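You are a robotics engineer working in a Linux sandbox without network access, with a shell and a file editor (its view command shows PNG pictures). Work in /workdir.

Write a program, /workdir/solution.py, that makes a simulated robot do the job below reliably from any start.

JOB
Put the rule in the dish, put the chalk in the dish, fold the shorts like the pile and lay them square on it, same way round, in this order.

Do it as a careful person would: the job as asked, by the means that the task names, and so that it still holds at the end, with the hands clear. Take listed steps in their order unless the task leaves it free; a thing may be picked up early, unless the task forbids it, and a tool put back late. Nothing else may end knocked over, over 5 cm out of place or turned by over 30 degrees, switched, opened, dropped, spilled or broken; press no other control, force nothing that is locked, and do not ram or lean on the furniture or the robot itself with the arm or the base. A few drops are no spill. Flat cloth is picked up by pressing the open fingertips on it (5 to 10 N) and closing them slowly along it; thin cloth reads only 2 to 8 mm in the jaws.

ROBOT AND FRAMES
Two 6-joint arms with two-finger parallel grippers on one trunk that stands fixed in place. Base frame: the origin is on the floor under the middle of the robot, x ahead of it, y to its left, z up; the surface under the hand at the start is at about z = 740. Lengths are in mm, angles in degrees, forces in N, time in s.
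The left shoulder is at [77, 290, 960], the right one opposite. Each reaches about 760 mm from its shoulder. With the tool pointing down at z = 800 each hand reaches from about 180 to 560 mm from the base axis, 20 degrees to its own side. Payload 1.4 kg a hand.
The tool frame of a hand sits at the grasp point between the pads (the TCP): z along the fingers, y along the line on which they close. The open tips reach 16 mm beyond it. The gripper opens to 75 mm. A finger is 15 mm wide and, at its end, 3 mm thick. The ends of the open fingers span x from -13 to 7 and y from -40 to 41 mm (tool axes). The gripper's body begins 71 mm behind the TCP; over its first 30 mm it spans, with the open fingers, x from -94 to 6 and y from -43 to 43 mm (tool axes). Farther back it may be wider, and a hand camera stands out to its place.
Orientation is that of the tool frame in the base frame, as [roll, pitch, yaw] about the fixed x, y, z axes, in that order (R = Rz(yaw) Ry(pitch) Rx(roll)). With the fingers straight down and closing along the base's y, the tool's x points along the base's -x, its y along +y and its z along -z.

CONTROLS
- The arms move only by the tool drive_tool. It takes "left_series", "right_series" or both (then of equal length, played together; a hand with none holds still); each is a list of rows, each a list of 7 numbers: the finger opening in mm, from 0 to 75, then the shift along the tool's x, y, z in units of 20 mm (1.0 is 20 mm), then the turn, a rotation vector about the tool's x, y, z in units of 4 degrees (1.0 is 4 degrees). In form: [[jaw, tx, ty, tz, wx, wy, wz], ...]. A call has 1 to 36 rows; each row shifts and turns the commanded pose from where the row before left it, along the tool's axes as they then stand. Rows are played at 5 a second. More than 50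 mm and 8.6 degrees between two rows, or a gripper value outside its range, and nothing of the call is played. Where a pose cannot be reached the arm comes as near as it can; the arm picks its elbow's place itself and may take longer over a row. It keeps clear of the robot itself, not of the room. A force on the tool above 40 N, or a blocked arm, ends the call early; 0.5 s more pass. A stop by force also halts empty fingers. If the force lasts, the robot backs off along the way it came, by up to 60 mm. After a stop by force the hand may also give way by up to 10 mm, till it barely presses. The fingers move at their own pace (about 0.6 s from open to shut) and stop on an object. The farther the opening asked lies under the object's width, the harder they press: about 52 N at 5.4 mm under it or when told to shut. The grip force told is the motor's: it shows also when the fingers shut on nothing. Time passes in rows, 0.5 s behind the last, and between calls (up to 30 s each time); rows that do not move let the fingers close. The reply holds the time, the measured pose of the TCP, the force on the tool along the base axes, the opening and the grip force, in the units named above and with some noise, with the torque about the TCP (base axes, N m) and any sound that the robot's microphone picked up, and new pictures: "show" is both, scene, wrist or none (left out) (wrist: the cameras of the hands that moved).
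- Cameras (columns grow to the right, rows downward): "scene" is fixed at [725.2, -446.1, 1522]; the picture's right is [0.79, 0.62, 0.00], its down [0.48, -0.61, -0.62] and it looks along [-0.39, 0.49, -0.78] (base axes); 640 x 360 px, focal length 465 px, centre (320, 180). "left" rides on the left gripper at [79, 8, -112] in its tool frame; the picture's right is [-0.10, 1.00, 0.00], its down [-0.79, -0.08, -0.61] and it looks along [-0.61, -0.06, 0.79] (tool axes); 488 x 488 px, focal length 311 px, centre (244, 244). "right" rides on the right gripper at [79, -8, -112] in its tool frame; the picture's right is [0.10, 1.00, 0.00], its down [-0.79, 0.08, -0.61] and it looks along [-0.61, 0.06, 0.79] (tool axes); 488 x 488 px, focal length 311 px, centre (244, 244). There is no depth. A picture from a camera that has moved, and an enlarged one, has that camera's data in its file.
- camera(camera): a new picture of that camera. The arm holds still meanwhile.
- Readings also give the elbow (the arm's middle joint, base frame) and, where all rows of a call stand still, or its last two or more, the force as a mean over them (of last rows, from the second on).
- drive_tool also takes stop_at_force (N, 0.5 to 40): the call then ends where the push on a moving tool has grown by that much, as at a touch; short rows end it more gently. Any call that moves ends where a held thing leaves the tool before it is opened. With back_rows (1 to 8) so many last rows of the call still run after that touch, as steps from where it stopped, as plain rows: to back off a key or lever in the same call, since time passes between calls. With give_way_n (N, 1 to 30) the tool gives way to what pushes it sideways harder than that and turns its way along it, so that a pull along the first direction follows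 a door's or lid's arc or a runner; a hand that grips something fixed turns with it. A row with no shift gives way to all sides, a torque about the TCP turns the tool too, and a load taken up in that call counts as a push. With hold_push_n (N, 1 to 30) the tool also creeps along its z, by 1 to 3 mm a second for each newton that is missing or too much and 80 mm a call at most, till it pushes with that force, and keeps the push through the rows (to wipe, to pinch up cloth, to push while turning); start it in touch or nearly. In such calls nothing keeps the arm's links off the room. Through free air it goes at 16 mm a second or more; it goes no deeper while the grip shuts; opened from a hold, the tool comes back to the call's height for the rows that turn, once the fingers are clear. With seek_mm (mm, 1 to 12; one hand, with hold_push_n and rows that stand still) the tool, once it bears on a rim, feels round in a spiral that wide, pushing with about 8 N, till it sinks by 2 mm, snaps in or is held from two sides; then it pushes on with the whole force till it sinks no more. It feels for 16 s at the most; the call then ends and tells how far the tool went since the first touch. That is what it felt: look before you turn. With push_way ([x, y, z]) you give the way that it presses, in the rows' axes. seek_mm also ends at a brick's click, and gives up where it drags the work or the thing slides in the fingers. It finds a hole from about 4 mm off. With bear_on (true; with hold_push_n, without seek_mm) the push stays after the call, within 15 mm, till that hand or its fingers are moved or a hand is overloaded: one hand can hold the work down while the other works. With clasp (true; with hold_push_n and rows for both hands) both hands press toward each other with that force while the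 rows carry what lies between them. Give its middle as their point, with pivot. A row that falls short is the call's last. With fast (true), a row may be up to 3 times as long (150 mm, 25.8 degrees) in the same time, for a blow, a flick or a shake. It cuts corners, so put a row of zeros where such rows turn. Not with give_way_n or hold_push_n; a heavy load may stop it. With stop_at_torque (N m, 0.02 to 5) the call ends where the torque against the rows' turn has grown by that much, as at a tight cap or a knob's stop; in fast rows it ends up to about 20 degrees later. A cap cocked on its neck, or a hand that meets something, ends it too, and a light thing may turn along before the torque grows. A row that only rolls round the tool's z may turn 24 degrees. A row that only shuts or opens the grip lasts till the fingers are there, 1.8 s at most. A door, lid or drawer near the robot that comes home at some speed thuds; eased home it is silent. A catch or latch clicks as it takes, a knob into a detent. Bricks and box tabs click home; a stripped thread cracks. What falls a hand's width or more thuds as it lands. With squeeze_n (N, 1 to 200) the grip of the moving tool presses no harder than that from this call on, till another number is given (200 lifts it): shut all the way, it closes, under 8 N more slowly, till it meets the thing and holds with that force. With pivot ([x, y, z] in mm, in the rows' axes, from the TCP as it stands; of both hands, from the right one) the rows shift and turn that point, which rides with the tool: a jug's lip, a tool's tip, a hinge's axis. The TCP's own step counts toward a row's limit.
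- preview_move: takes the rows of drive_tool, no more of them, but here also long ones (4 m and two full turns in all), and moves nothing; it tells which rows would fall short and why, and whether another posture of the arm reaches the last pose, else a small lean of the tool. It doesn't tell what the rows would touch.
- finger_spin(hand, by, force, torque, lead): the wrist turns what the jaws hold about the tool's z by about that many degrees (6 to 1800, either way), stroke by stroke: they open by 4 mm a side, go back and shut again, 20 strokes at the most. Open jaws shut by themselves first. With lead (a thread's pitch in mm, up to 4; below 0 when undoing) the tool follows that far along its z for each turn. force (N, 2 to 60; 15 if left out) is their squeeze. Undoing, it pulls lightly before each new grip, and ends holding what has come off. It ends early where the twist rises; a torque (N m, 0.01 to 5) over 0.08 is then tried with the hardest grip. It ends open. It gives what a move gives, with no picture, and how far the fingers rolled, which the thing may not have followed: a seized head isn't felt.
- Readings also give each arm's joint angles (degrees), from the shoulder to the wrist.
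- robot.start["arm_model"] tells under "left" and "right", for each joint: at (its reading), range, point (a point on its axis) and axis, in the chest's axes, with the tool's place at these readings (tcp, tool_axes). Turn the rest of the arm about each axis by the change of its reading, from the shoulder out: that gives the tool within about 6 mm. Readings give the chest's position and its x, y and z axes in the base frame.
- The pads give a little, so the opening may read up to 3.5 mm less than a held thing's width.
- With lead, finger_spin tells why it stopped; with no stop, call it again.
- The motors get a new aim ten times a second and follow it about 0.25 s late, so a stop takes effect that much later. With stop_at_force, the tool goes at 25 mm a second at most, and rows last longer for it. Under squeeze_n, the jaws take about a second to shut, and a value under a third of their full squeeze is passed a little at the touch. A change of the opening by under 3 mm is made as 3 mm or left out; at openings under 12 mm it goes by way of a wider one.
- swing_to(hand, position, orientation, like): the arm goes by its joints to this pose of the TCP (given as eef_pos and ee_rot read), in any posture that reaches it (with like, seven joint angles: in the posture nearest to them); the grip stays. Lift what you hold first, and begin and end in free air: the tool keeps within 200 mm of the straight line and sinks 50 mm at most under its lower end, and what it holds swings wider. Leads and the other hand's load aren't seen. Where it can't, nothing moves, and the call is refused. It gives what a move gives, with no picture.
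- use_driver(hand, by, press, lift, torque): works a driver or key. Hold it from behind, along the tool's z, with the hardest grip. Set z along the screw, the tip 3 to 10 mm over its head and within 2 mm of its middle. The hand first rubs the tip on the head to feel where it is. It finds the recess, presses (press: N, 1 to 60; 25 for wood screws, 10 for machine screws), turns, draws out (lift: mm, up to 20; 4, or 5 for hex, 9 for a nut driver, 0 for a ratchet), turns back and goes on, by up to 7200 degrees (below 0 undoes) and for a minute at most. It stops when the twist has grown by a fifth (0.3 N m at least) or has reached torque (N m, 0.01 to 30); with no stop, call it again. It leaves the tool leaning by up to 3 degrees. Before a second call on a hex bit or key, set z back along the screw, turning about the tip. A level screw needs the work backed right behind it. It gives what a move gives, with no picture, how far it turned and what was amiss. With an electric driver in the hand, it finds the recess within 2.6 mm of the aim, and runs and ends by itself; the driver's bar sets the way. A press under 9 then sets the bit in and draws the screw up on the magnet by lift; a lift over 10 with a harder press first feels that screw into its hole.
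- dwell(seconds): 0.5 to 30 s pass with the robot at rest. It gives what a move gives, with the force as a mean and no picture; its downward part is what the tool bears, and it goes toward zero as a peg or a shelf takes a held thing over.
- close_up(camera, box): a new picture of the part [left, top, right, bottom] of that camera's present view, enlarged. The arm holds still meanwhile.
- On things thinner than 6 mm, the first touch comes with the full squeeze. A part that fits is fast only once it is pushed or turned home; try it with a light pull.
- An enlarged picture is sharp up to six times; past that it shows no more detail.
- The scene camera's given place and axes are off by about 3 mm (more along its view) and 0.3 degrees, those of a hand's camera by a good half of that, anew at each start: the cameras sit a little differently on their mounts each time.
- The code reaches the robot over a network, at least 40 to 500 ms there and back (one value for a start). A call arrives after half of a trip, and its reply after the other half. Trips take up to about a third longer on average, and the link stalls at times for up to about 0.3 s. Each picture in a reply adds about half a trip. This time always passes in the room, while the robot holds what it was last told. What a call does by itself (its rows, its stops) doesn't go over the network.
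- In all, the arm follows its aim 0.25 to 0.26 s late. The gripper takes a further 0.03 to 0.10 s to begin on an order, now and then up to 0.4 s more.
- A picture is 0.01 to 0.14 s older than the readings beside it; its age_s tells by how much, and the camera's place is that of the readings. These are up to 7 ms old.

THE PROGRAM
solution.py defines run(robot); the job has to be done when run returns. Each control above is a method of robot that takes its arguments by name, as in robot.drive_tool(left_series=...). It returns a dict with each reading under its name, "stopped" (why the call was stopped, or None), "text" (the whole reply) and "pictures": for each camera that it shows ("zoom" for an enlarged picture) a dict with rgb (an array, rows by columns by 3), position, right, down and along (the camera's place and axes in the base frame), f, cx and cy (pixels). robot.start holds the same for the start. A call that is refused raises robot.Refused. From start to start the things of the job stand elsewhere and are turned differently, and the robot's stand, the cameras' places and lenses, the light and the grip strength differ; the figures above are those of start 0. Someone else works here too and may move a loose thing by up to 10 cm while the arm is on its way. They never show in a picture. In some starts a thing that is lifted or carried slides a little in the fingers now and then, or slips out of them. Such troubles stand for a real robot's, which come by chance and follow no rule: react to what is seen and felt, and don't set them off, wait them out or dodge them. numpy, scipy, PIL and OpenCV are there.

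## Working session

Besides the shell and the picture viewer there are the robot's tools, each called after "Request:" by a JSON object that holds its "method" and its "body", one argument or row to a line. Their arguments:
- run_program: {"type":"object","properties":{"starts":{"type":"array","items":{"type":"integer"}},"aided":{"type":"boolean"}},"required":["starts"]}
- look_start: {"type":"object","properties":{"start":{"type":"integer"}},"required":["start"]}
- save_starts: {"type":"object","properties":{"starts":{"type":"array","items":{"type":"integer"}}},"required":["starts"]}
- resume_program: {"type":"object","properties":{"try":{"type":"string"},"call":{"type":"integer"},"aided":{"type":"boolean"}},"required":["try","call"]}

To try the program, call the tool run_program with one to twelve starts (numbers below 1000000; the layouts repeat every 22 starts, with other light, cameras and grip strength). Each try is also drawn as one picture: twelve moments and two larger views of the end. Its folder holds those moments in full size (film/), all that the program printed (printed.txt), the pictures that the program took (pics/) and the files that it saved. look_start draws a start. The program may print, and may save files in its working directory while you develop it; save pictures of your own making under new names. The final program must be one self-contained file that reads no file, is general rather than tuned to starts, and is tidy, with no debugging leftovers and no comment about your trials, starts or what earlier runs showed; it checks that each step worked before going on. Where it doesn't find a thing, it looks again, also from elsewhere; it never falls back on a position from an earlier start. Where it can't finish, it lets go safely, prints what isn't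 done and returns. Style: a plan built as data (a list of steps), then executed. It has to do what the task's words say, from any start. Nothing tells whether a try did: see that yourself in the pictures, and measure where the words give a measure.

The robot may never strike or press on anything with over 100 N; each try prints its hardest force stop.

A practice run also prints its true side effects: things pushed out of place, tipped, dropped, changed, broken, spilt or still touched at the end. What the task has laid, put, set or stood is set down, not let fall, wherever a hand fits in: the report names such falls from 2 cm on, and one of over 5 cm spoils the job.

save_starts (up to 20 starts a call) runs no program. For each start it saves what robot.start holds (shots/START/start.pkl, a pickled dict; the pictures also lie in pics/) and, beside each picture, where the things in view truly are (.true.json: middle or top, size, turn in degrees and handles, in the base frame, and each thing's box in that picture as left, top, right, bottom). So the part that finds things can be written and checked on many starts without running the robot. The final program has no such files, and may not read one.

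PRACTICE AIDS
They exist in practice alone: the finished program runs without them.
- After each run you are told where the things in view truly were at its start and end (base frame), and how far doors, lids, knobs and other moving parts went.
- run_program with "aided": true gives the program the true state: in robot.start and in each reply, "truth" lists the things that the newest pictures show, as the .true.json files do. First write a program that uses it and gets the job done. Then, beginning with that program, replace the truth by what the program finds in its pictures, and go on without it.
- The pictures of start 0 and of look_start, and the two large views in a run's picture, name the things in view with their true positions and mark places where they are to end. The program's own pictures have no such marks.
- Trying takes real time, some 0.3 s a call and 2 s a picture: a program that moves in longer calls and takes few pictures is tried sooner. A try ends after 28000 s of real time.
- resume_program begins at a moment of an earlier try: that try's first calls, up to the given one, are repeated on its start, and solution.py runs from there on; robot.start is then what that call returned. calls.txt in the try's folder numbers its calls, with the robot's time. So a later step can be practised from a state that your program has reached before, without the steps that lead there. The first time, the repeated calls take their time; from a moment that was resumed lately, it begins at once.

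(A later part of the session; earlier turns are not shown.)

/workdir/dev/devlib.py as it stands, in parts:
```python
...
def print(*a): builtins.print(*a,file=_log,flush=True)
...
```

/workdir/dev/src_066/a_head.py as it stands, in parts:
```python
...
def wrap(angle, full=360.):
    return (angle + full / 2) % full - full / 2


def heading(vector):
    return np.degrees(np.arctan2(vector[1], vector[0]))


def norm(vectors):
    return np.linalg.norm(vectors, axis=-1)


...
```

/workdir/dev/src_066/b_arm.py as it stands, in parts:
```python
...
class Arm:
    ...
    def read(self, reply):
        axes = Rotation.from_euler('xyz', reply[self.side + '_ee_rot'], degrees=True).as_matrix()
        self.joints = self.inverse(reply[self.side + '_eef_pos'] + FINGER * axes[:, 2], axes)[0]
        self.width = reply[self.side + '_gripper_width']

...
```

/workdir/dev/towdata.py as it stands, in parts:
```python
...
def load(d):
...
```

```bash
cd /workdir && cat > dev/t93.py <<'E'
exec(open('/workdir/dev/off.py').read())
R=pickle.load(open('/workdir/dev/t84.pkl','rb')); SEG=[]
for k,r in enumerate(R):
    S=r['S']; g=[s for s in S if s['plan'] is not None][-1]['grip']; r['slant']=heading(-g)
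    r['T']=np.array([s['tip'] for s in S]); r['A']=np.array([wrap(heading(s['F']-s['tip'])-r['slant']) for s in S]); r['A'][-1]=wrap(heading(r['F']-S[-1]['tip'])-r['slant'])
    r['W']=np.array([wrap(heading(s['P'][4]-s['P'][2])-90) for s in S])
def step(a,p,q,slant,m):
    n=4; d=(q-p)/n; L=norm(d); pull=heading(d)
    for i in range(n):
        v0,v1=p[1]+d[1]*i,p[1]+d[1]*(i+1); vm=(v0+v1)/2
        c=np.interp(v1,[m['c1'],m['c0']],[m['climb'],0])-np.interp(v0,[m['c1'],m['c0']],[m['climb'],0])
        f=np.interp(vm,[m['f1'],m['f0']],[m['f'],1]); sk=np.interp(vm,[m['f1'],m['f0']],[m['skl'],m['sk']]); t=0
        for _ in range(2):
            s=np.sin(np.radians(pull-(a+t/2)-slant-180-sk)); t=c+np.degrees(f*L*s/(1+m['k']*s*s)/m['L'])
        a+=t
    return a
base=dict(L=195,sk=8,skl=8,k=.8,climb=-6.2,c0=-65,c1=-145,f=1,f0=-150,f1=-185)
def seg(m,RR,vmax=1e9):
    return np.array([(r['T'][i,1]/2+r['T'][i+1,1]/2,r['A'][i+1]-step(r['A'][i],r['T'][i],r['T'][i+1],r['slant'],m)) for r in RR for i in range(len(r['T'])-1) if norm(r['T'][i+1]-r['T'][i])>15 and r['T'][i,1]<vmax])
def roll(m,RR,v):
    out=[]
    for r in RR:
        i=np.argmin(abs(r['T'][:,1]-v)); a=r['A'][i]
        for j in range(i,len(r['T'])-1):
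            if norm(r['T'][j+1]-r['T'][j])>.5: a=step(a,r['T'][j],r['T'][j+1],r['slant'],m)
        out.append(r['A'][-1]-a)
    return np.array(out)
def show(m,RR):
    E=seg(m,RR); b=[400,200,80,0,-60,-110,-150,-185,-215,-280]
    print('  bins',' '.join('%d:%+.1f/%.1f'%(lo,E[k,1].mean(),E[k,1].std()) for hi,lo in zip(b,b[1:]) for k in [(E[:,0]>lo)&(E[:,0]<=hi)]))
    print('  roll',' '.join('%d:%+.1f/%.2f'%(v,e.mean(),e.std()) for v in (0,-90,-135,-170) for e in [roll(m,RR,v)]))
if __name__=='__main__':
  for name,RR in (('all',R),('57+',[r for r in R if int(r['run'][:3])>=57])):
    print(name,'base'); show(base,RR)
    for keys in (['f'],['f','skl'],['f','f0','f1'],['f','f0','f1','climb'],['f','skl','f0','f1','climb','c0','c1']):
        f=lambda x:np.r_[seg({**base,**dict(zip(keys,x))},RR,0)[:,1],roll({**base,**dict(zip(keys,x))},RR,-135)]
        x=least_squares(f,[float(base[k]) if k!='f' else .7 for k in keys],diff_step=.02,max_nfev=12).x; m={**base,**dict(zip(keys,x))}; print(dict(zip(keys,x.round(2)))); show(m,RR)
E
time python3 dev/t93.py
```

```text
all base
  bins 200:+1.3/1.5 80:+0.2/2.0 0:-0.0/1.7 -60:-0.4/1.3 -110:+0.2/1.1 -150:-0.3/1.5 -185:+1.2/1.7 -215:+0.7/1.0 -280:+0.1/0.7
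  roll 0:+1.0/2.35 -90:+1.2/2.35 -135:+1.1/1.97 -170:+0.8/1.82
{'f': np.float64(0.75)}
  bins 200:+1.3/1.5 80:+0.2/2.0 0:-0.0/1.7 -60:-0.4/1.3 -110:+0.2/1.1 -150:-0.3/1.5 -185:+0.6/1.7 -215:+0.3/1.0 -280:-0.1/0.5
  roll 0:+0.2/2.26 -90:+0.3/2.43 -135:+0.3/2.08 -170:+0.2/1.57
{'f': np.float64(0.82), 'skl': np.float64(5.92)}
  bins 200:+1.3/1.5 80:+0.2/2.0 0:-0.0/1.7 -60:-0.4/1.3 -110:+0.2/1.1 -150:-0.3/1.5 -185:+0.6/1.6 -215:+0.2/1.0 -280:-0.3/0.6
  roll 0:-0.2/2.27 -90:-0.1/2.38 -135:-0.2/2.01 -170:-0.2/1.61
{'f': np.float64(0.77), 'f0': np.float64(-158.21), 'f1': np.float64(-152.47)}
  bins 200:+1.3/1.5 80:+0.2/2.0 0:-0.0/1.7 -60:-0.4/1.3 -110:+0.2/1.1 -150:-0.4/1.5 -185:+0.4/1.7 -215:+0.4/1.0 -280:-0.0/0.6
  roll 0:+0.1/2.24 -90:+0.2/2.41 -135:+0.2/2.05 -170:+0.2/1.56
{'f': np.float64(0.78), 'f0': np.float64(-158.15), 'f1': np.float64(-158.62), 'climb': np.float64(-5.91)}
  bins 200:+1.3/1.5 80:+0.2/2.0 0:-0.0/1.7 -60:-0.4/1.3 -110:+0.1/1.1 -150:-0.4/1.5 -185:+0.4/1.7 -215:+0.4/1.0 -280:-0.0/0.6
  roll 0:-0.0/2.24 -90:+0.1/2.40 -135:+0.2/2.05 -170:+0.2/1.56
{'f': np.float64(0.85), 'skl': np.float64(5.88), 'f0': np.float64(-156.1), 'f1': np.float64(-158.27), 'climb': np.float64(-6.06), 'c0': np.float64(-68.77), 'c1': np.float64(-148.54)}
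  bins 200:+1.3/1.5 80:+0.2/2.0 0:-0.0/1.7 -60:-0.5/1.2 -110:+0.1/1.1 -150:-0.3/1.5 -185:+0.5/1.6 -215:+0.2/1.0 -280:-0.3/0.6
  roll 0:-0.4/2.27 -90:-0.2/2.37 -135:-0.2/2.00 -170:-0.3/1.60
57+ base
  bins 200:+1.2/1.4 80:+0.4/1.8 0:+0.3/1.5 -60:-0.4/1.2 -110:+0.4/1.2 -150:+0.0/0.9 -185:+0.5/1.1 -215:+0.2/0.8 -280:+0.1/0.9
  roll 0:+0.6/2.30 -90:+0.7/2.05 -135:+0.5/1.62 -170:+0.5/1.75
{'f': np.float64(0.8)}
  bins 200:+1.2/1.4 80:+0.4/1.8 0:+0.3/1.5 -60:-0.4/1.2 -110:+0.4/1.2 -150:-0.0/0.9 -185:+0.1/1.1 -215:-0.1/0.6 -280:-0.1/0.6
  roll 0:-0.2/1.82 -90:-0.1/1.72 -135:-0.2/1.33 -170:-0.1/1.23
{'f': np.float64(0.77), 'skl': np.float64(8.89)}
  bins 200:+1.2/1.4 80:+0.4/1.8 0:+0.3/1.5 -60:-0.4/1.2 -110:+0.4/1.2 -150:-0.0/0.9 -185:+0.1/1.1 -215:-0.1/0.6 -280:-0.1/0.5
  roll 0:+0.0/1.77 -90:+0.1/1.69 -135:-0.1/1.33 -170:+0.1/1.19
{'f': np.float64(0.77), 'f0': np.float64(-171.45), 'f1': np.float64(-176.06)}
  bins 200:+1.2/1.4 80:+0.4/1.8 0:+0.3/1.5 -60:-0.4/1.2 -110:+0.4/1.2 -150:+0.0/0.9 -185:+0.3/1.0 -215:-0.2/0.6 -280:-0.2/0.5
  roll 0:-0.1/1.78 -90:-0.0/1.69 -135:-0.2/1.32 -170:-0.2/1.20
{'f': np.float64(0.77), 'f0': np.float64(-176.85), 'f1': np.float64(-174.34), 'climb': np.float64(-5.41)}
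  bins 200:+1.2/1.4 80:+0.4/1.8 0:+0.3/1.5 -60:-0.4/1.2 -110:+0.0/1.2 -150:-0.3/0.9 -185:+0.3/1.0 -215:-0.2/0.6 -280:-0.2/0.5
  roll 0:-0.5/1.77 -90:-0.3/1.68 -135:-0.2/1.31 -170:-0.2/1.21
{'f': np.float64(0.73), 'skl': np.float64(8.97), 'f0': np.float64(-170.74), 'f1': np.float64(-184.87), 'climb': np.float64(-5.22), 'c0': np.float64(-71.55), 'c1': np.float64(-144.34)}
  bins 200:+1.2/1.4 80:+0.4/1.8 0:+0.3/1.5 -60:-0.6/1.1 -110:-0.1/1.2 -150:-0.2/0.9 -185:+0.3/1.0 -215:-0.1/0.6 -280:-0.1/0.5
  roll 0:-0.4/1.73 -90:-0.0/1.64 -135:-0.0/1.32 -170:+0.0/1.18
real	0m10.241s
user	0m10.369s
sys	0m0.064s
```

```bash
cd /workdir && md5sum solution.py && cat src/*.py | md5sum && wc -l src/*.py && ls dev | tail -80 | tr '\n' ' '
```

```text
7364ee4ceb8e394c8ca042e7ae11adb1  solution.py
7364ee4ceb8e394c8ca042e7ae11adb1  -
  132 src/a_head.py
  174 src/b_arm.py
  259 src/c_vision.py
  114 src/d_hands.py
  189 src/e_things.py
  227 src/f_cloth.py
  155 src/g_pile.py
   44 src/h_plan.py
 1294 total
t37.py t38.py t39.py t4.py t40.py t41.py t42.py t43.py t44.py t45.py t46.py t47.py t48.py t49.py t5.py t50.py t51.py t52.py t53.py t54.py t55.py t56.py t57.py t58.py t59.py t6.py t60.py t61.py t62.py t63.py t64.py t65.py t66.py t67.py t68.py t69.py t7.py t70.py t71.py t72.py t73.py t74.pkl t74.py t75.py t76.npy t76.py t77.pkl t77.py t78.py t79.npy t79.py t8.py t80.pkl t80.py t81.py t82.py t83.py t84.pkl t84.py t85.py t86.py t87.pkl t87.py t88.py t89.py t9.py t90.py t91.py t92.py t93.py tl.py tow2.py towdata.py towfit.py tows.pkl tows2.pkl truepose.py v.py views.pkl watch.pkl 
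```

```bash
cd /workdir && cat src/a_head.py src/g_pile.py src/h_plan.py
```

```text
"""Puts the rule and the chalk in the dish, folds the shorts like the pile and lays them on it.

Lengths are in mm. Angles of hands and things are in degrees, joint angles in radians. All
poses are true poses in the base frame: the arms' joint offsets are found first, from pictures.
"""
from collections import namedtuple
from itertools import product

import cv2
import numpy as np
from scipy.ndimage import binary_fill_holes, gaussian_filter1d
from scipy.optimize import least_squares, minimize
from scipy.spatial import cKDTree
from scipy.spatial.transform import Rotation

TABLE = 740.                   # height of the table top
WORKSPACE = np.array([[120., -1100.], [960., 520.]])
PLATE = (180., 885.)           # the robot's mounting plate, with a margin: below this x and this z
FINGER = 16.                   # how far the fingertips reach beyond the TCP
UP = np.array([0., 0., 1.])
SIDES = ('left', 'right')

Pose = namedtuple('Pose', 'tip axes jaw')
Thing = namedtuple('Thing', 'name hues dimmest length width height')

RULE = Thing('rule', (38, 62), .15, 125., 16., 22.)
CHALK = Thing('chalk', (200, 245), .15, 75., 22., 22.)
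DISH = Thing('dish', (0, 34), .28, 170., 120., 28.)      # dimmer orange is only its reflection on the robot
CLOTH_HUES = (62, 125)
DISH_FLOOR = 4.                # above the table
GRIP_HEIGHT = 6.               # of the fingertips above a small thing's foot
FINGER_ROOM = 34.              # that a finger needs between the shorts and the dish
TOW_ROOM = 500.                # that a tow needs between the spine of the shorts and that of the pile
TOW_REACH = 695.               # how far from its foot an arm can hold cloth with the hand leaning out
TRAILER_LENGTH = 195.          # towed shorts follow the grip like a trailer of this length,
TRAILER_SKEW = 8.              # which runs straight when pulled by this much off their diagonal,
TRAILER_CLIMB = -6.2           # and turns by this much as it climbs the pile
TOW_AIMS = {635: (1, 7, -1.5),      # shift and turn from the pile's frame that make up for the give of the cloth,
            690: (-3, 13, -1.2)}    # by how far from the arm's foot the tow ends
TOW_WARP = .5                  # for each degree of their widest swing, the shorts trail this much farther behind
HEM_CLEARANCE = -45.           # the grip crosses the pile's spine this near its end, so the hems miss that corner
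EDGE_BITE = dict(left=41, right=44)      # cloth between the open fingers; more of it rolls up as they close
FOLDING_PLACE = (445, -28), -5     # with the crotch here and so turned, both hands reach both sides of the fold
CARRY_HEIGHT = 45.             # by which a small thing is lifted

# Poses in free air, as fingertip x, y, z and yaw, pitch, roll. The survey's bend each joint both ways.
PARKED = dict(left=(290, 300, 1000, 0, 12, 0), right=(270, -600, 980, -50, 12, 0))
SURVEY = dict(
    left=[(290, 30, 1040, 25, -35, -45), (260, 10, 1070, 50, -15, -30), (290, -40, 1070, -65, 25, 30),
          (310, 20, 840, -50, 40, -30), (430, -40, 920, -145, -35, 35), (560, 70, 870, -115, 30, 40),
          (450, 110, 1060, -130, 5, 25), (300, 250, 990, -95, 30, 25)],
    right=[(280, -360, 950, -10, 0, 20), (260, -20, 880, -5, 5, -15), (250, -160, 940, 110, -35, -35),
           (520, -210, 870, 90, 5, 0), (410, -380, 940, 90, -25, -25), (510, -380, 1060, 95, 10, -30),
           (500, -220, 980, -80, 0, 15), (350, -260, 960, -115, -20, 40)])


class Failed(Exception):
    """A step that cannot be finished."""


# ---------------------------------------------------------------- geometry

def wrap(angle, full=360.):
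    return (angle + full / 2) % full - full / 2


def heading(vector):
    return np.degrees(np.arctan2(vector[1], vector[0]))


def norm(vectors):
    return np.linalg.norm(vectors, axis=-1)


def raised(points, z):
    """Points of the plan at height z."""
    points = np.asarray(points, float)
    return np.concatenate([points, np.broadcast_to(z, points.shape[:-1])[..., None]], -1)


def tool_axes(yaw, pitch=0., roll=0.):
    """Fingers down and closing across yaw; pitch leans the tips along yaw, roll to its left."""
    angles = np.stack(np.broadcast_arrays(yaw, roll, np.negative(pitch)), -1)
    return Rotation.from_euler('ZXY', angles, degrees=True).as_matrix() @ np.diag([-1., 1., -1.])


def backed(pose, back=0., up=0., jaw=None):
    """A pose drawn back along the fingers and raised."""
    return Pose(pose.tip - back * pose.axes[:, 2] + up * UP, pose.axes, jaw)


def shifted(pose, shift, up=0.):
    """A pose moved along the table and raised."""
    return pose._replace(tip=pose.tip + raised(shift, up))


def chain(screws, amounts):
    """The rigid motion (turn, shift) of a chain of joints, and where its screws then lie."""
    turn, shift, moved = np.eye(3), np.zeros(3), []
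    for screw, amount in zip(screws, amounts):
        axis, slide = screw[:3], screw[3:]
        moved.append(np.r_[turn @ axis, turn @ slide + np.cross(shift, turn @ axis)])
        step = Rotation.from_rotvec(axis * amount).as_matrix()
        shift = shift + turn @ ((np.eye(3) - step) @ np.cross(axis, slide) if axis.any() else slide * amount)
        turn = turn @ step
    return turn, shift, np.array(moved)


def free_screws(centre):
    """Three slides and three turns about a point."""
    return np.block([[np.zeros((3, 3)), np.eye(3)], [np.eye(3), np.cross(centre, np.eye(3))]])


class Frame:
    """A place and a direction on the table: u runs along the direction, v to its left."""

    def __init__(self, origin, angle):
        self.origin, self.angle = np.array(origin, float), float(angle)
        self.u = np.array([np.cos(np.radians(angle)), np.sin(np.radians(angle))])
        self.v = np.array([-self.u[1], self.u[0]])
        self.axes = np.array([self.u, self.v])

    def world(self, points):
        return self.origin + np.asarray(points, float) @ self.axes

    def local(self, points):
        return (np.asarray(points, float)[..., :2] - self.origin) @ self.axes.T

    def moved(self, u=0., v=0., turn=0.):
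        return Frame(self.world([u, v]), self.angle + turn)


# ---------------------------------------------------------------- the pile
# Folded shorts have their frame where spine and waistband meet; u and v point away from them.

Pile = namedtuple('Pile', 'frame length top')


def straight_edges(shorts, spine=230):
    """That much of the spine of folded shorts, and the edge of their waistband."""
    return [straight([-spine, 0], [-12, 0]), straight([0, -12], [0, 12 - shorts.side(shorts.waist - 15)])]


def measure_pile(job):
    """Finds the pile: where its top pair lies, which way round, and how long it is folded."""
    hands, height, sights = job.hands, TABLE + 24, []

    def outline():
        return next((patch for patch in patches(sights, height)
                     if job.frame.local(patch.mean(0))[1] < -job.shorts.width - 50), None)

    for target in ((430, -750), (430, -600), (620, -700), (280, -820)):
        sights += hands.look_at('right', raised(target, height), [-130, 30, 380])
        if outline() is not None:
            break
    else:
        raise Failed('the pile is not to be seen')
    for way in np.array([[1, 1], [1, -1], [-1, -1], [-1, 1]]):
        corner = outline()[(outline() @ way).argmax()]
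        sights += hands.look_at('right', raised(corner - 40 * way, height), raised([-60, 40] - 50 * way, 360))
    middle, _, angle = cv2.minAreaRect(outline().astype(np.float32))
    # The folded pair leaves one corner of its rectangle empty: beside the waistband, away from the spine.
    frame = min((Frame(middle, wrap(angle + turn)) for turn in range(0, 360, 90)),
                key=lambda frame: (frame.local(outline()) @ [1, -1]).max())
    if abs(wrap(frame.angle - job.frame.angle)) > 45:
        raise Failed('the pile is turned too far for the shorts to be laid on it the same way round')
    frame = frame.moved(*frame.local(outline()).max(0))
    for edge, offset in (([-130, -30], [-30, -100]), ([-30, -90], [-140, 0]), ([-40, -40], [-100, -90])):
        sights += hands.look_at('right', raised(frame.world(edge), height), raised(offset @ frame.axes, 330))
    frame, _, height = track(sights, frame, straight_edges(job.shorts), height - 4, rise=1.5, least_slope=.05)
    local = frame.local(outline())
    job.pile = Pile(frame.moved(3, 6, 1.3), 3 - np.median(local[outward(local)[:, 0] < -.9, 0]), height + 11)


def watch_folded(job, slant, trust, above=340):
    """Brings the frame of the towed shorts up to date, and tells how unsure it is.

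    They swing more than they stretch, so trust is given along and across their diagonal of this slant.
    """
    hands, diagonal = job.hands, Frame([0, 0], slant)
    target, base = job.frame.world([-50, -60]), hands.arms['left'].base
    place = base + (target - base) * min(560 / norm(target - base), .9)
    sights = hands.look_at('left', raised(target, TABLE), raised(place - target, above)) + hands.look('scene')
    edges = [tuple(map(diagonal.local, edge)) for edge in straight_edges(job.shorts, 150)]
    frame, unsure, _ = track(sights, job.frame.moved(turn=slant), edges, TABLE + 9, doubt=4., rise=3., trust=trust)
    job.frame = frame.moved(turn=-slant)
    return unsure


def locate_folded(job):
    """Finds the folded shorts, and makes sure that they are as long as those on the pile."""
    tip = job.hands.pose('right').tip
    for above in (340, 440, 260):
        unsure = watch_folded(job, heading(-job.frame.local(tip)), (40., 40., 5.), above)
        if unsure[:2].max() < 15 and abs(28 - job.frame.local(tip)[0] - job.pile.length) < 40:
            return
    raise Failed('the shorts do not lie folded like the pile')


def plan_tow(start, angle, grip, goal, base):
    """The way of a grip that tows folded shorts like a trailer into the goal frame: its points and their turn.

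    grip is the place of the grip in the frame of the shorts. The pull sways to either side to steer them,
    but a wide sway, or one toward the end, warps them more than it turns them.
    """
    corners = np.array([[0, 0], [-280, 0], [-280, -290], [0, -200]])
    progress = np.linspace(goal.local(start)[1], grip[1], 31)
    climb = np.diff(np.interp(progress, [-145, -65], [TRAILER_CLIMB, 0]))
    late = np.interp(progress[1:], [-230, -170], [1, 0])

    def tow(choice):
        length, sways = choice[0] / 30, np.interp(np.linspace(0, 4, 30), range(5), choice[1:])
        aside = np.sin(np.radians(sways))
        turns = climb + np.degrees(length * aside / (1 + .8 * aside ** 2) / TRAILER_LENGTH)
        pulls = np.radians(angle + np.cumsum(turns) - turns / 2 + heading(grip) + TRAILER_SKEW + sways)
        points = start + length * np.cumsum(np.c_[np.cos(pulls), np.sin(pulls)], axis=0)
        return points, angle + np.cumsum(turns), sways

    def faults(choice):
        points, angles, sways = tow(choice)
        misses = Frame(points[-1], angles[-1]).world(corners - grip) - goal.world(corners)
        u, v = goal.local(points).T
        foul = np.maximum(HEM_CLEARANCE - u, 0) * np.interp(v, [-70, -30, 10, 50], [0, 1, 1, 0])
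        return np.r_[misses.ravel(), foul / 4, np.maximum(norm(points - base) - TOW_REACH, 0) / 2,
                     choice[1:] / 14, np.diff(choice[1:]) / 20, late * sways * np.sqrt(choice[0]) / 90]

    first = np.r_[norm(goal.world(grip) - start) + 1, np.zeros(5)]
    return tow(least_squares(faults, first, bounds=([0] + [-55] * 5, [2000] + [55] * 5), x_scale=10.).x)[:2]


def tow_station(job, point, angle):
    """The pose of the towing hand at a point of its way: high enough to lift the crease over the pile's edge."""
    height = np.interp(-job.pile.frame.local(point)[1], [-190, -40, 120, 230],
                       [TABLE + 28, TABLE + 95, TABLE + 95, job.pile.top + 28])
    return dict(right=job.hands.arms['right'].reach(raised(point, height), angle - 88, 12, 55,
                                                    short=40, floor=height + 10, room=5))


def lay_on_pile(job):
    """Tows the folded shorts by the outer end of their crease up onto the pile, stretch by stretch."""
    hands, pile, swing = job.hands, job.pile.frame, 0.
    tip, base = hands.pose('right').tip, hands.arms['right'].base
    grips = [job.frame.local(tip)]
    stretch = norm(pile.world([-250, -250]) - base)
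    aim = pile.moved(*(np.interp(stretch, list(TOW_AIMS), part) for part in zip(*TOW_AIMS.values())))
    for _ in range(20):
        swing = max(swing, wrap(job.frame.angle - pile.angle))
        slant = heading(-np.mean(grips, 0))
        grip = Frame([0, 0], slant).world([-norm(np.mean(grips, 0)) - 4, 0])
        points, angles = plan_tow(tip[:2], heading(job.frame.origin - tip[:2]) - slant, grip,
                                  aim.moved(v=-TOW_WARP * swing), base)
        pace = norm(points[1] - points[0])
        is_last = pace * len(points) < 70
        end = (len(points) if is_last else int(min(70 / pace, len(points) / 2))) - 1
        stations = [tow_station(job, points[index], angles[index]) for index in range(end, -1, -int(20 / pace) - 1)]
        carry(hands, stations[::-1], 22.)
        if is_last:
            hands.settle(**stations[0])
            hands.move(dict(right=[backed(hands.aimed('right'), 0, 5, 40)]), rest=3)
            hands.withdraw('right')
            hands.park(*SIDES)
            return
        tip = hands.pose('right').tip
        angle = heading(Frame(points[end], angles[end]).world(-grip) - tip[:2]) - slant
        drawn_up = max(tip[2] - TABLE - 50, 0) / 2      # lifted cloth spans less ground
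        job.frame = Frame(tip[:2], angle).moved(*grip * (drawn_up / norm(grip) - 1))
        if norm(job.frame.origin - pile.origin) > 110:
            watch_folded(job, slant, (8., 10., 3.))
            if tip[2] < TABLE + 45:
                grips.append(job.frame.local(tip))
    raise Failed('the shorts do not get onto the pile')


def check_pile(job):
    """Makes sure that the shorts lie square on the pile. Seen aslant across them, their edges hide those below."""
    pile, height, sights = job.pile.frame, job.pile.top + 14, []
    for edge, offset in (([-130, -40], [0, -200]), ([-40, -100], [-200, 0]), ([-60, -60], [-170, -170])):
        sights += job.hands.look_at('right', raised(pile.world(edge), height), raised(offset @ pile.axes, 260))
    job.hands.park('right')
    frame, unsure, _ = track(sights, pile, straight_edges(job.shorts), height, rise=3., least_slope=.4)
    job.frame = frame.moved(6, 4, 1.5)      # seen so, the edges seem to lie this far within
    spine, waistband = (pile.local(job.frame.world(points)) for points, _ in straight_edges(job.shorts))
    overhang = np.r_[spine[:, 1], waistband[:, 0]]
    if unsure[:2].max() > 15 or overhang.min() < -29 or overhang.max() > 19:
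        raise Failed('the shorts do not lie square on the pile')


# ---------------------------------------------------------------- the plan

Step = namedtuple('Step', 'words action arguments', defaults=[()])

PLAN = [
    Step('look the table over', survey),
    Step('put the rule in the dish', put_in_dish, (RULE, True)),
    Step('put the chalk in the dish', put_in_dish, (CHALK, False)),
    Step('make room at the side of the shorts', make_room),
    Step('fold the shorts lengthwise', fold_lengthwise),
    Step('check that fold', locate_halved),
    Step('measure the pile', measure_pile),
    Step('make way for the tow', make_way),
    Step('fold the shorts across', fold_across),
    Step('check that fold', locate_folded),
    Step('lay the shorts on the pile', lay_on_pile),
    Step('check the pile', check_pile),
    Step('check the dish', check_dish),
]


def let_go(hands):
    """Sets down whatever is held, and takes the hands away."""
    for side in SIDES:
        try:
            if hands.holds(side):
                hands.touch(side, 4)
                hands.grip(side, min(hands.arms[side].width + 25, 75))
            if hands.pose(side).tip[2] < TABLE + 120:
                hands.withdraw(side)
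        except (Failed, hands.robot.Refused) as trouble:
            print(f'The {side} hand is not clear: {trouble}')


def run(robot):
    job = Job(robot)
    for index, step in enumerate(PLAN):
        try:
            step.action(job, *step.arguments)
        except (Failed, robot.Refused) as trouble:
            print(f'Stopped, because {trouble}. Not done: ' + '; '.join(step.words for step in PLAN[index:]) + '.')
            let_go(job.hands)
            return
    print('The job is done.')
```

```bash
cd /workdir && cat dev/mk.sh && cat dev/e27.py && cat dev/score.py && cat dev/t74.py && cat dev/judge.py && cat dev/j066.txt && ls
```

```text
#!/bin/bash
cd /workdir; rm -f /tmp/variant_*; cat src/*.py dev/devlib.py "$@" > solution.py; python3 -m py_compile solution.py; date
def pile_truth(job):
    p = job.hands.robot.truth['pile1']; return Frame(p['centre'][:2], p['yaw'] + 90).moved(139, 158.5)
def ints(a): return np.round(a).astype(int).tolist()
def report2(job):
    t = job.hands.robot.truth['work shorts']; P = np.array(t['own_corners'] + [t['neck']]); f = Frame(P[4, :2], heading(P[4] - P[2]) - 90)
    print('S2 result', f, 'corners', ints(f.local(np.array(t['corners']))), 'own', ints(f.local(P[:4])), 'top', t['top_z'])
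def report4(job, tag):
    t = job.hands.robot.truth['work shorts']; f = pile_truth(job); g = job.pile.frame; P = np.array(t['own_corners'] + [t['neck']])
    print(tag, 'corners', ints(f.local(np.array(t['corners']))), 'own', ints(f.local(P)), 'z', ints(P[:, 2]), 'top', t['top_z'], '| seen', g.local(job.frame.origin), round(job.frame.angle - g.angle, 1), 'pile est', f.local(g.origin), round(g.angle - f.angle, 1), round(job.pile.length), 'pile', f)
_stroke = stroke
def stroke(hands, side, start, shift, *a):
    print('   need stroke', hands.robot.n(), side, start, shift, a); _stroke(hands, side, start, shift, *a)
_plan_tow = plan_tow
def plan_tow(start, angle, grip, goal, base):
    p, a = _plan_tow(start, angle, grip, goal, base); job = _job[0]; pace = norm(p[1] - p[0]); c = 30 if pace * 30 < 70 else int(min(70 / pace, 15))
    print('   tow', job.hands.robot.n(), 'grip', grip, 'to go', round(pace * 30), 'angle', round(a[c - 1], 1), 'end', round(a[-1] - job.pile.frame.angle, 1)); return p, a
def setup(v): pass
def body(job):
    setup(variant('a'))
    for k in range(getattr(job, 'done', 0), len(PLAN)):
        step = PLAN[k]; name = step.action.__name__
        try: step.action(job, *step.arguments)
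        finally:
            if name == 'check_pile':
                report4(job, 'LAID')
                job.hands.look_at('right', raised(job.pile.frame.world([-139, -158]), 780), [-40, 40, 400])
        job.done = k + 1
        if name in ('make_room', 'fold_lengthwise', 'fold_across'): snap(job, (480, -170, 750), 200)
        if name == 'lay_on_pile': snap(job, (*job.pile.frame.world([-130, -150]), 780), 200)
        if name == 'fold_lengthwise': report1(job)
        if name == 'fold_across': report2(job)
        print(name, job.frame, job.pile and job.pile[:3]); checkpoint(job, name)
import sys,glob,re,numpy as np
R=[]
for d in sorted(sum([glob.glob('/workdir/runs/%s_start*'%a) for a in sys.argv[1:]],[]),key=lambda d:(d.split('/')[-1][:3],int(d.split('start')[-1]))):
    txt=open(d+'/my.txt').read(); m=re.search(r'LAID corners (\[\[.*?\]\]) own (\[\[.*?\]\]) z (\[.*?\]) top (\S+) \| seen (.*) pile est (.*)',txt); n=d.split('/')[-1].replace('_start',':')
    err=re.findall(r'Failed: .*|\w+Error.*',txt)
    if not m: print(n,'NOT LAID',err); continue
    C,O,Z=(np.array(eval(m[i])) for i in (1,2,3)); P=np.r_[C,O]; lo,hi=P.min(0),P.max(0)
    e=np.array([hi[0],-278-lo[0],hi[1],-317-lo[1]]); size=e[::2]+e[1::2]; sp=C[np.argmax(C@[-1,1])]
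    ang=(np.degrees(np.arctan2(*(O[4]-sp)[::-1]))+np.degrees(np.arctan2(*(O[4]-O[2])[::-1]))-90)/2
    s1=re.search(r'S1 result hem \[ *(\S+) +(\S+) *\] waist \[ *(\S+) +(\S+) *\]',txt); s2=re.search(r'S2 result .* own (\[\[.*?\]\])',txt)
    margin=min(15-e.max(),25+e.min(),25-abs(size).max())
    print('%-7s out waist %3d crease %3d spine %3d hem %3d | size %3d %3d ang %4.1f margin %3d | under %3d top %d neck %s | S1 %s S2hem %s | %s'%(n,*e,*size,ang,margin,np.hypot(*(O[0]-O[1])),float(m[4]),O[4],s1 and [round(float(x)) for x in s1.groups()],s2 and eval(s2[1])[1],m[6].replace('  ',' ')),*err)
    R.append([*e,*size,ang,margin])
print('mean',np.mean(R,0).round(1),'sd',np.std(R,0).round(1))
exec(open('/workdir/dev/off.py').read())
import re,glob
def fold(t,f):
    P=f.local(np.array(t['own_corners']+[t['neck']])); d=P[4]-P[2]; d/=norm(d); return (P[2]+P[3])/2+196*d
R=[]
for d in sorted(sum([glob.glob('/workdir/runs/%s_start*'%a) for a in sys.argv[1:]],[])):
    txt=open(d+'/my.txt').read(); L=pickle.load(open(d+'/log.pkl','rb'))
    try:
        a=int(re.search(r'checkpoint locate_folded call (\d+)',txt)[1]); b=int(re.search(r'checkpoint lay_on_pile call (\d+)',txt)[1])
        f=np.array(re.search(r'LAID.* pile F\((.*?)\)',txt)[1].split(),float); f=Frame(f[:2],f[2])
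    except Exception: continue
    pe=np.array(re.search(r'pile est \[(.*?)\] (\S+)',txt)[1].split(),float)
    W=[]
    for m in re.finditer(r'track (\d+) F\((.*?)\) -> F\((.*?)\) sd \[(.*?)\] z (\S+)',txt):
        i=int(m[1])
        if a-2<=i<b:
            t=[x for x in L[i][2]['truth']+L[i-1][2]['truth'] if x['name']=='work shorts']
            if not t: continue
            e=f.local(np.array(m[3].split(),float)[:2]); F=fold(t[0],f); W.append((F,e-F,float(m[5]),t[0]['neck'][2]))
    tips=[(i,L[i][2]['true_tips']['right'][0],L[i][2]['right_gripper_width']) for i in range(a,b) if 'true_tips' in L[i][2] and 'right_series' in L[i][1]]
    i,tip,_=[x for x in tips if x[2]<20][-1]
    t=[x for k in range(b,len(L)) for x in L[k][2].get('truth',[]) if x['name']=='work shorts'][0]; F=fold(t,f)
    sw=max(float(x) for x in re.findall(r'tow \d+ grip .* angle (\S+) end',txt))-f.angle; end=float(re.findall(r'tow \d+ grip .* end (\S+)',txt)[-1])
    print('%-12s pile %4d %4d %3d R %d swing %2d planend %4.1f pe %s | tip %s F %s | last watch F %s err %s z %d/%d | errs %s'%(d.split('/')[-1],*f.origin,f.angle,norm(tip[:2]-[77,-290]),sw,end,pe.round().astype(int),f.local(tip).round().astype(int),F.round().astype(int),W[-1][0].round().astype(int),W[-1][1].round().astype(int),W[-1][2],W[-1][3],[w[1].round().astype(int).tolist() for w in W[-4:-1]]))
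    R.append(dict(run=d,pile=f.origin,ang=f.angle,R=norm(tip[:2]-[77,-290]),sw=sw,end=end,pe=pe,tip=f.local(tip),F=F,W=W))
pickle.dump(R,open('/workdir/dev/t74.pkl','wb'))
exec(open('/workdir/dev/off.py').read())
# start: dish(x,y,yaw) rule(x,y,yaw) chalk(x,y,yaw) own corners + neck (xy), pile (x,y,yaw)
D=eval(open(sys.argv[1]).read())
for s,(dish,rule,chalk,own,pile) in D.items():
    f=Frame(pile[:2],pile[2]+90).moved(139,158.5); O=f.local(np.array(own,float)); d=Frame(dish[:2],dish[2]+90); m=[]
    for t,p in ((RULE,rule),(CHALK,chalk)):
        c=d.local(Frame(p[:2],p[2]).world(np.array([[1,1],[1,-1],[-1,1],[-1,-1]])*[t.length/2,t.width/2])); m.append(int((np.array([85,60])-np.abs(c)).min()))
    print(s,'dish margins',m,'| own',O.round().astype(int).tolist(),'| out: waist %.0f spine(neck) %.0f hem %.0f'%(O[:,0].max(),O[4,1],-317-O[:,1].min()))
{386:((257,96,-90),(271,75,1),(274,120,0),[[438,-975],[435,-1006],[542,-915],[532,-913],[601,-735]],(426,-818,-108)),
387:((379,224,-97),(373,201,-7),(385,248,172),[[540,-832],[545,-886],[614,-759],[595,-752],[594,-564]],(472,-729,-91)),
388:((254,108,-85),(268,88,-174),(263,133,-174),[[487,-977],[503,-984],[586,-870],[573,-896],[596,-701]],(449,-824,-95)),
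389:((301,183,-90),(298,162,179),(305,208,-1),[[451,-895],[499,-930],[569,-819],[558,-819],[552,-629]],(429,-797,-89)),
390:((340,174,-100),(336,153,-9),(346,198,-9),[[508,-918],[515,-938],[593,-831],[586,-824],[608,-639]],(456,-772,-96)),
391:((276,115,-97),(272,93,-7),(281,138,174),[[404,-923],[413,-952],[484,-841],[479,-844],[497,-652]],(353,-804,-93)),
392:((345,335,-91),(341,316,-1),(344,360,179),[[538,-709],[544,-762],[629,-662],[605,-667],[654,-478]],(489,-597,-97)),
393:((245,120,-95),(257,99,176),(263,147,175),[[440,-943],[467,-947],[540,-826],[530,-849],[531,-653]],(392,-803,-88)),
394:((318,181,-79),(322,159,-168),(316,208,10),[[478,-914],[482,-951],[553,-826],[541,-833],[544,-640]],(408,-799,-88)),
395:((313,167,-86),(312,146,4),(311,194,3),[[519,-895],[525,-928],[606,-807],[591,-816],[588,-623]],(460,-787,-85)),
396:((311,161,-105),(302,141,164),(321,185,-15),[[442,-904],[459,-930],[526,-808],[521,-805],[511,-614]],(391,-780,-86)),
397:((302,200,-68),(306,179,22),(292,225,-158),[[491,-892],[513,-908],[593,-800],[585,-793],[601,-605]],(454,-746,-94))}
__pycache__
dev
my.txt
pics
runs
shots
solution.py
src
start0
view
```

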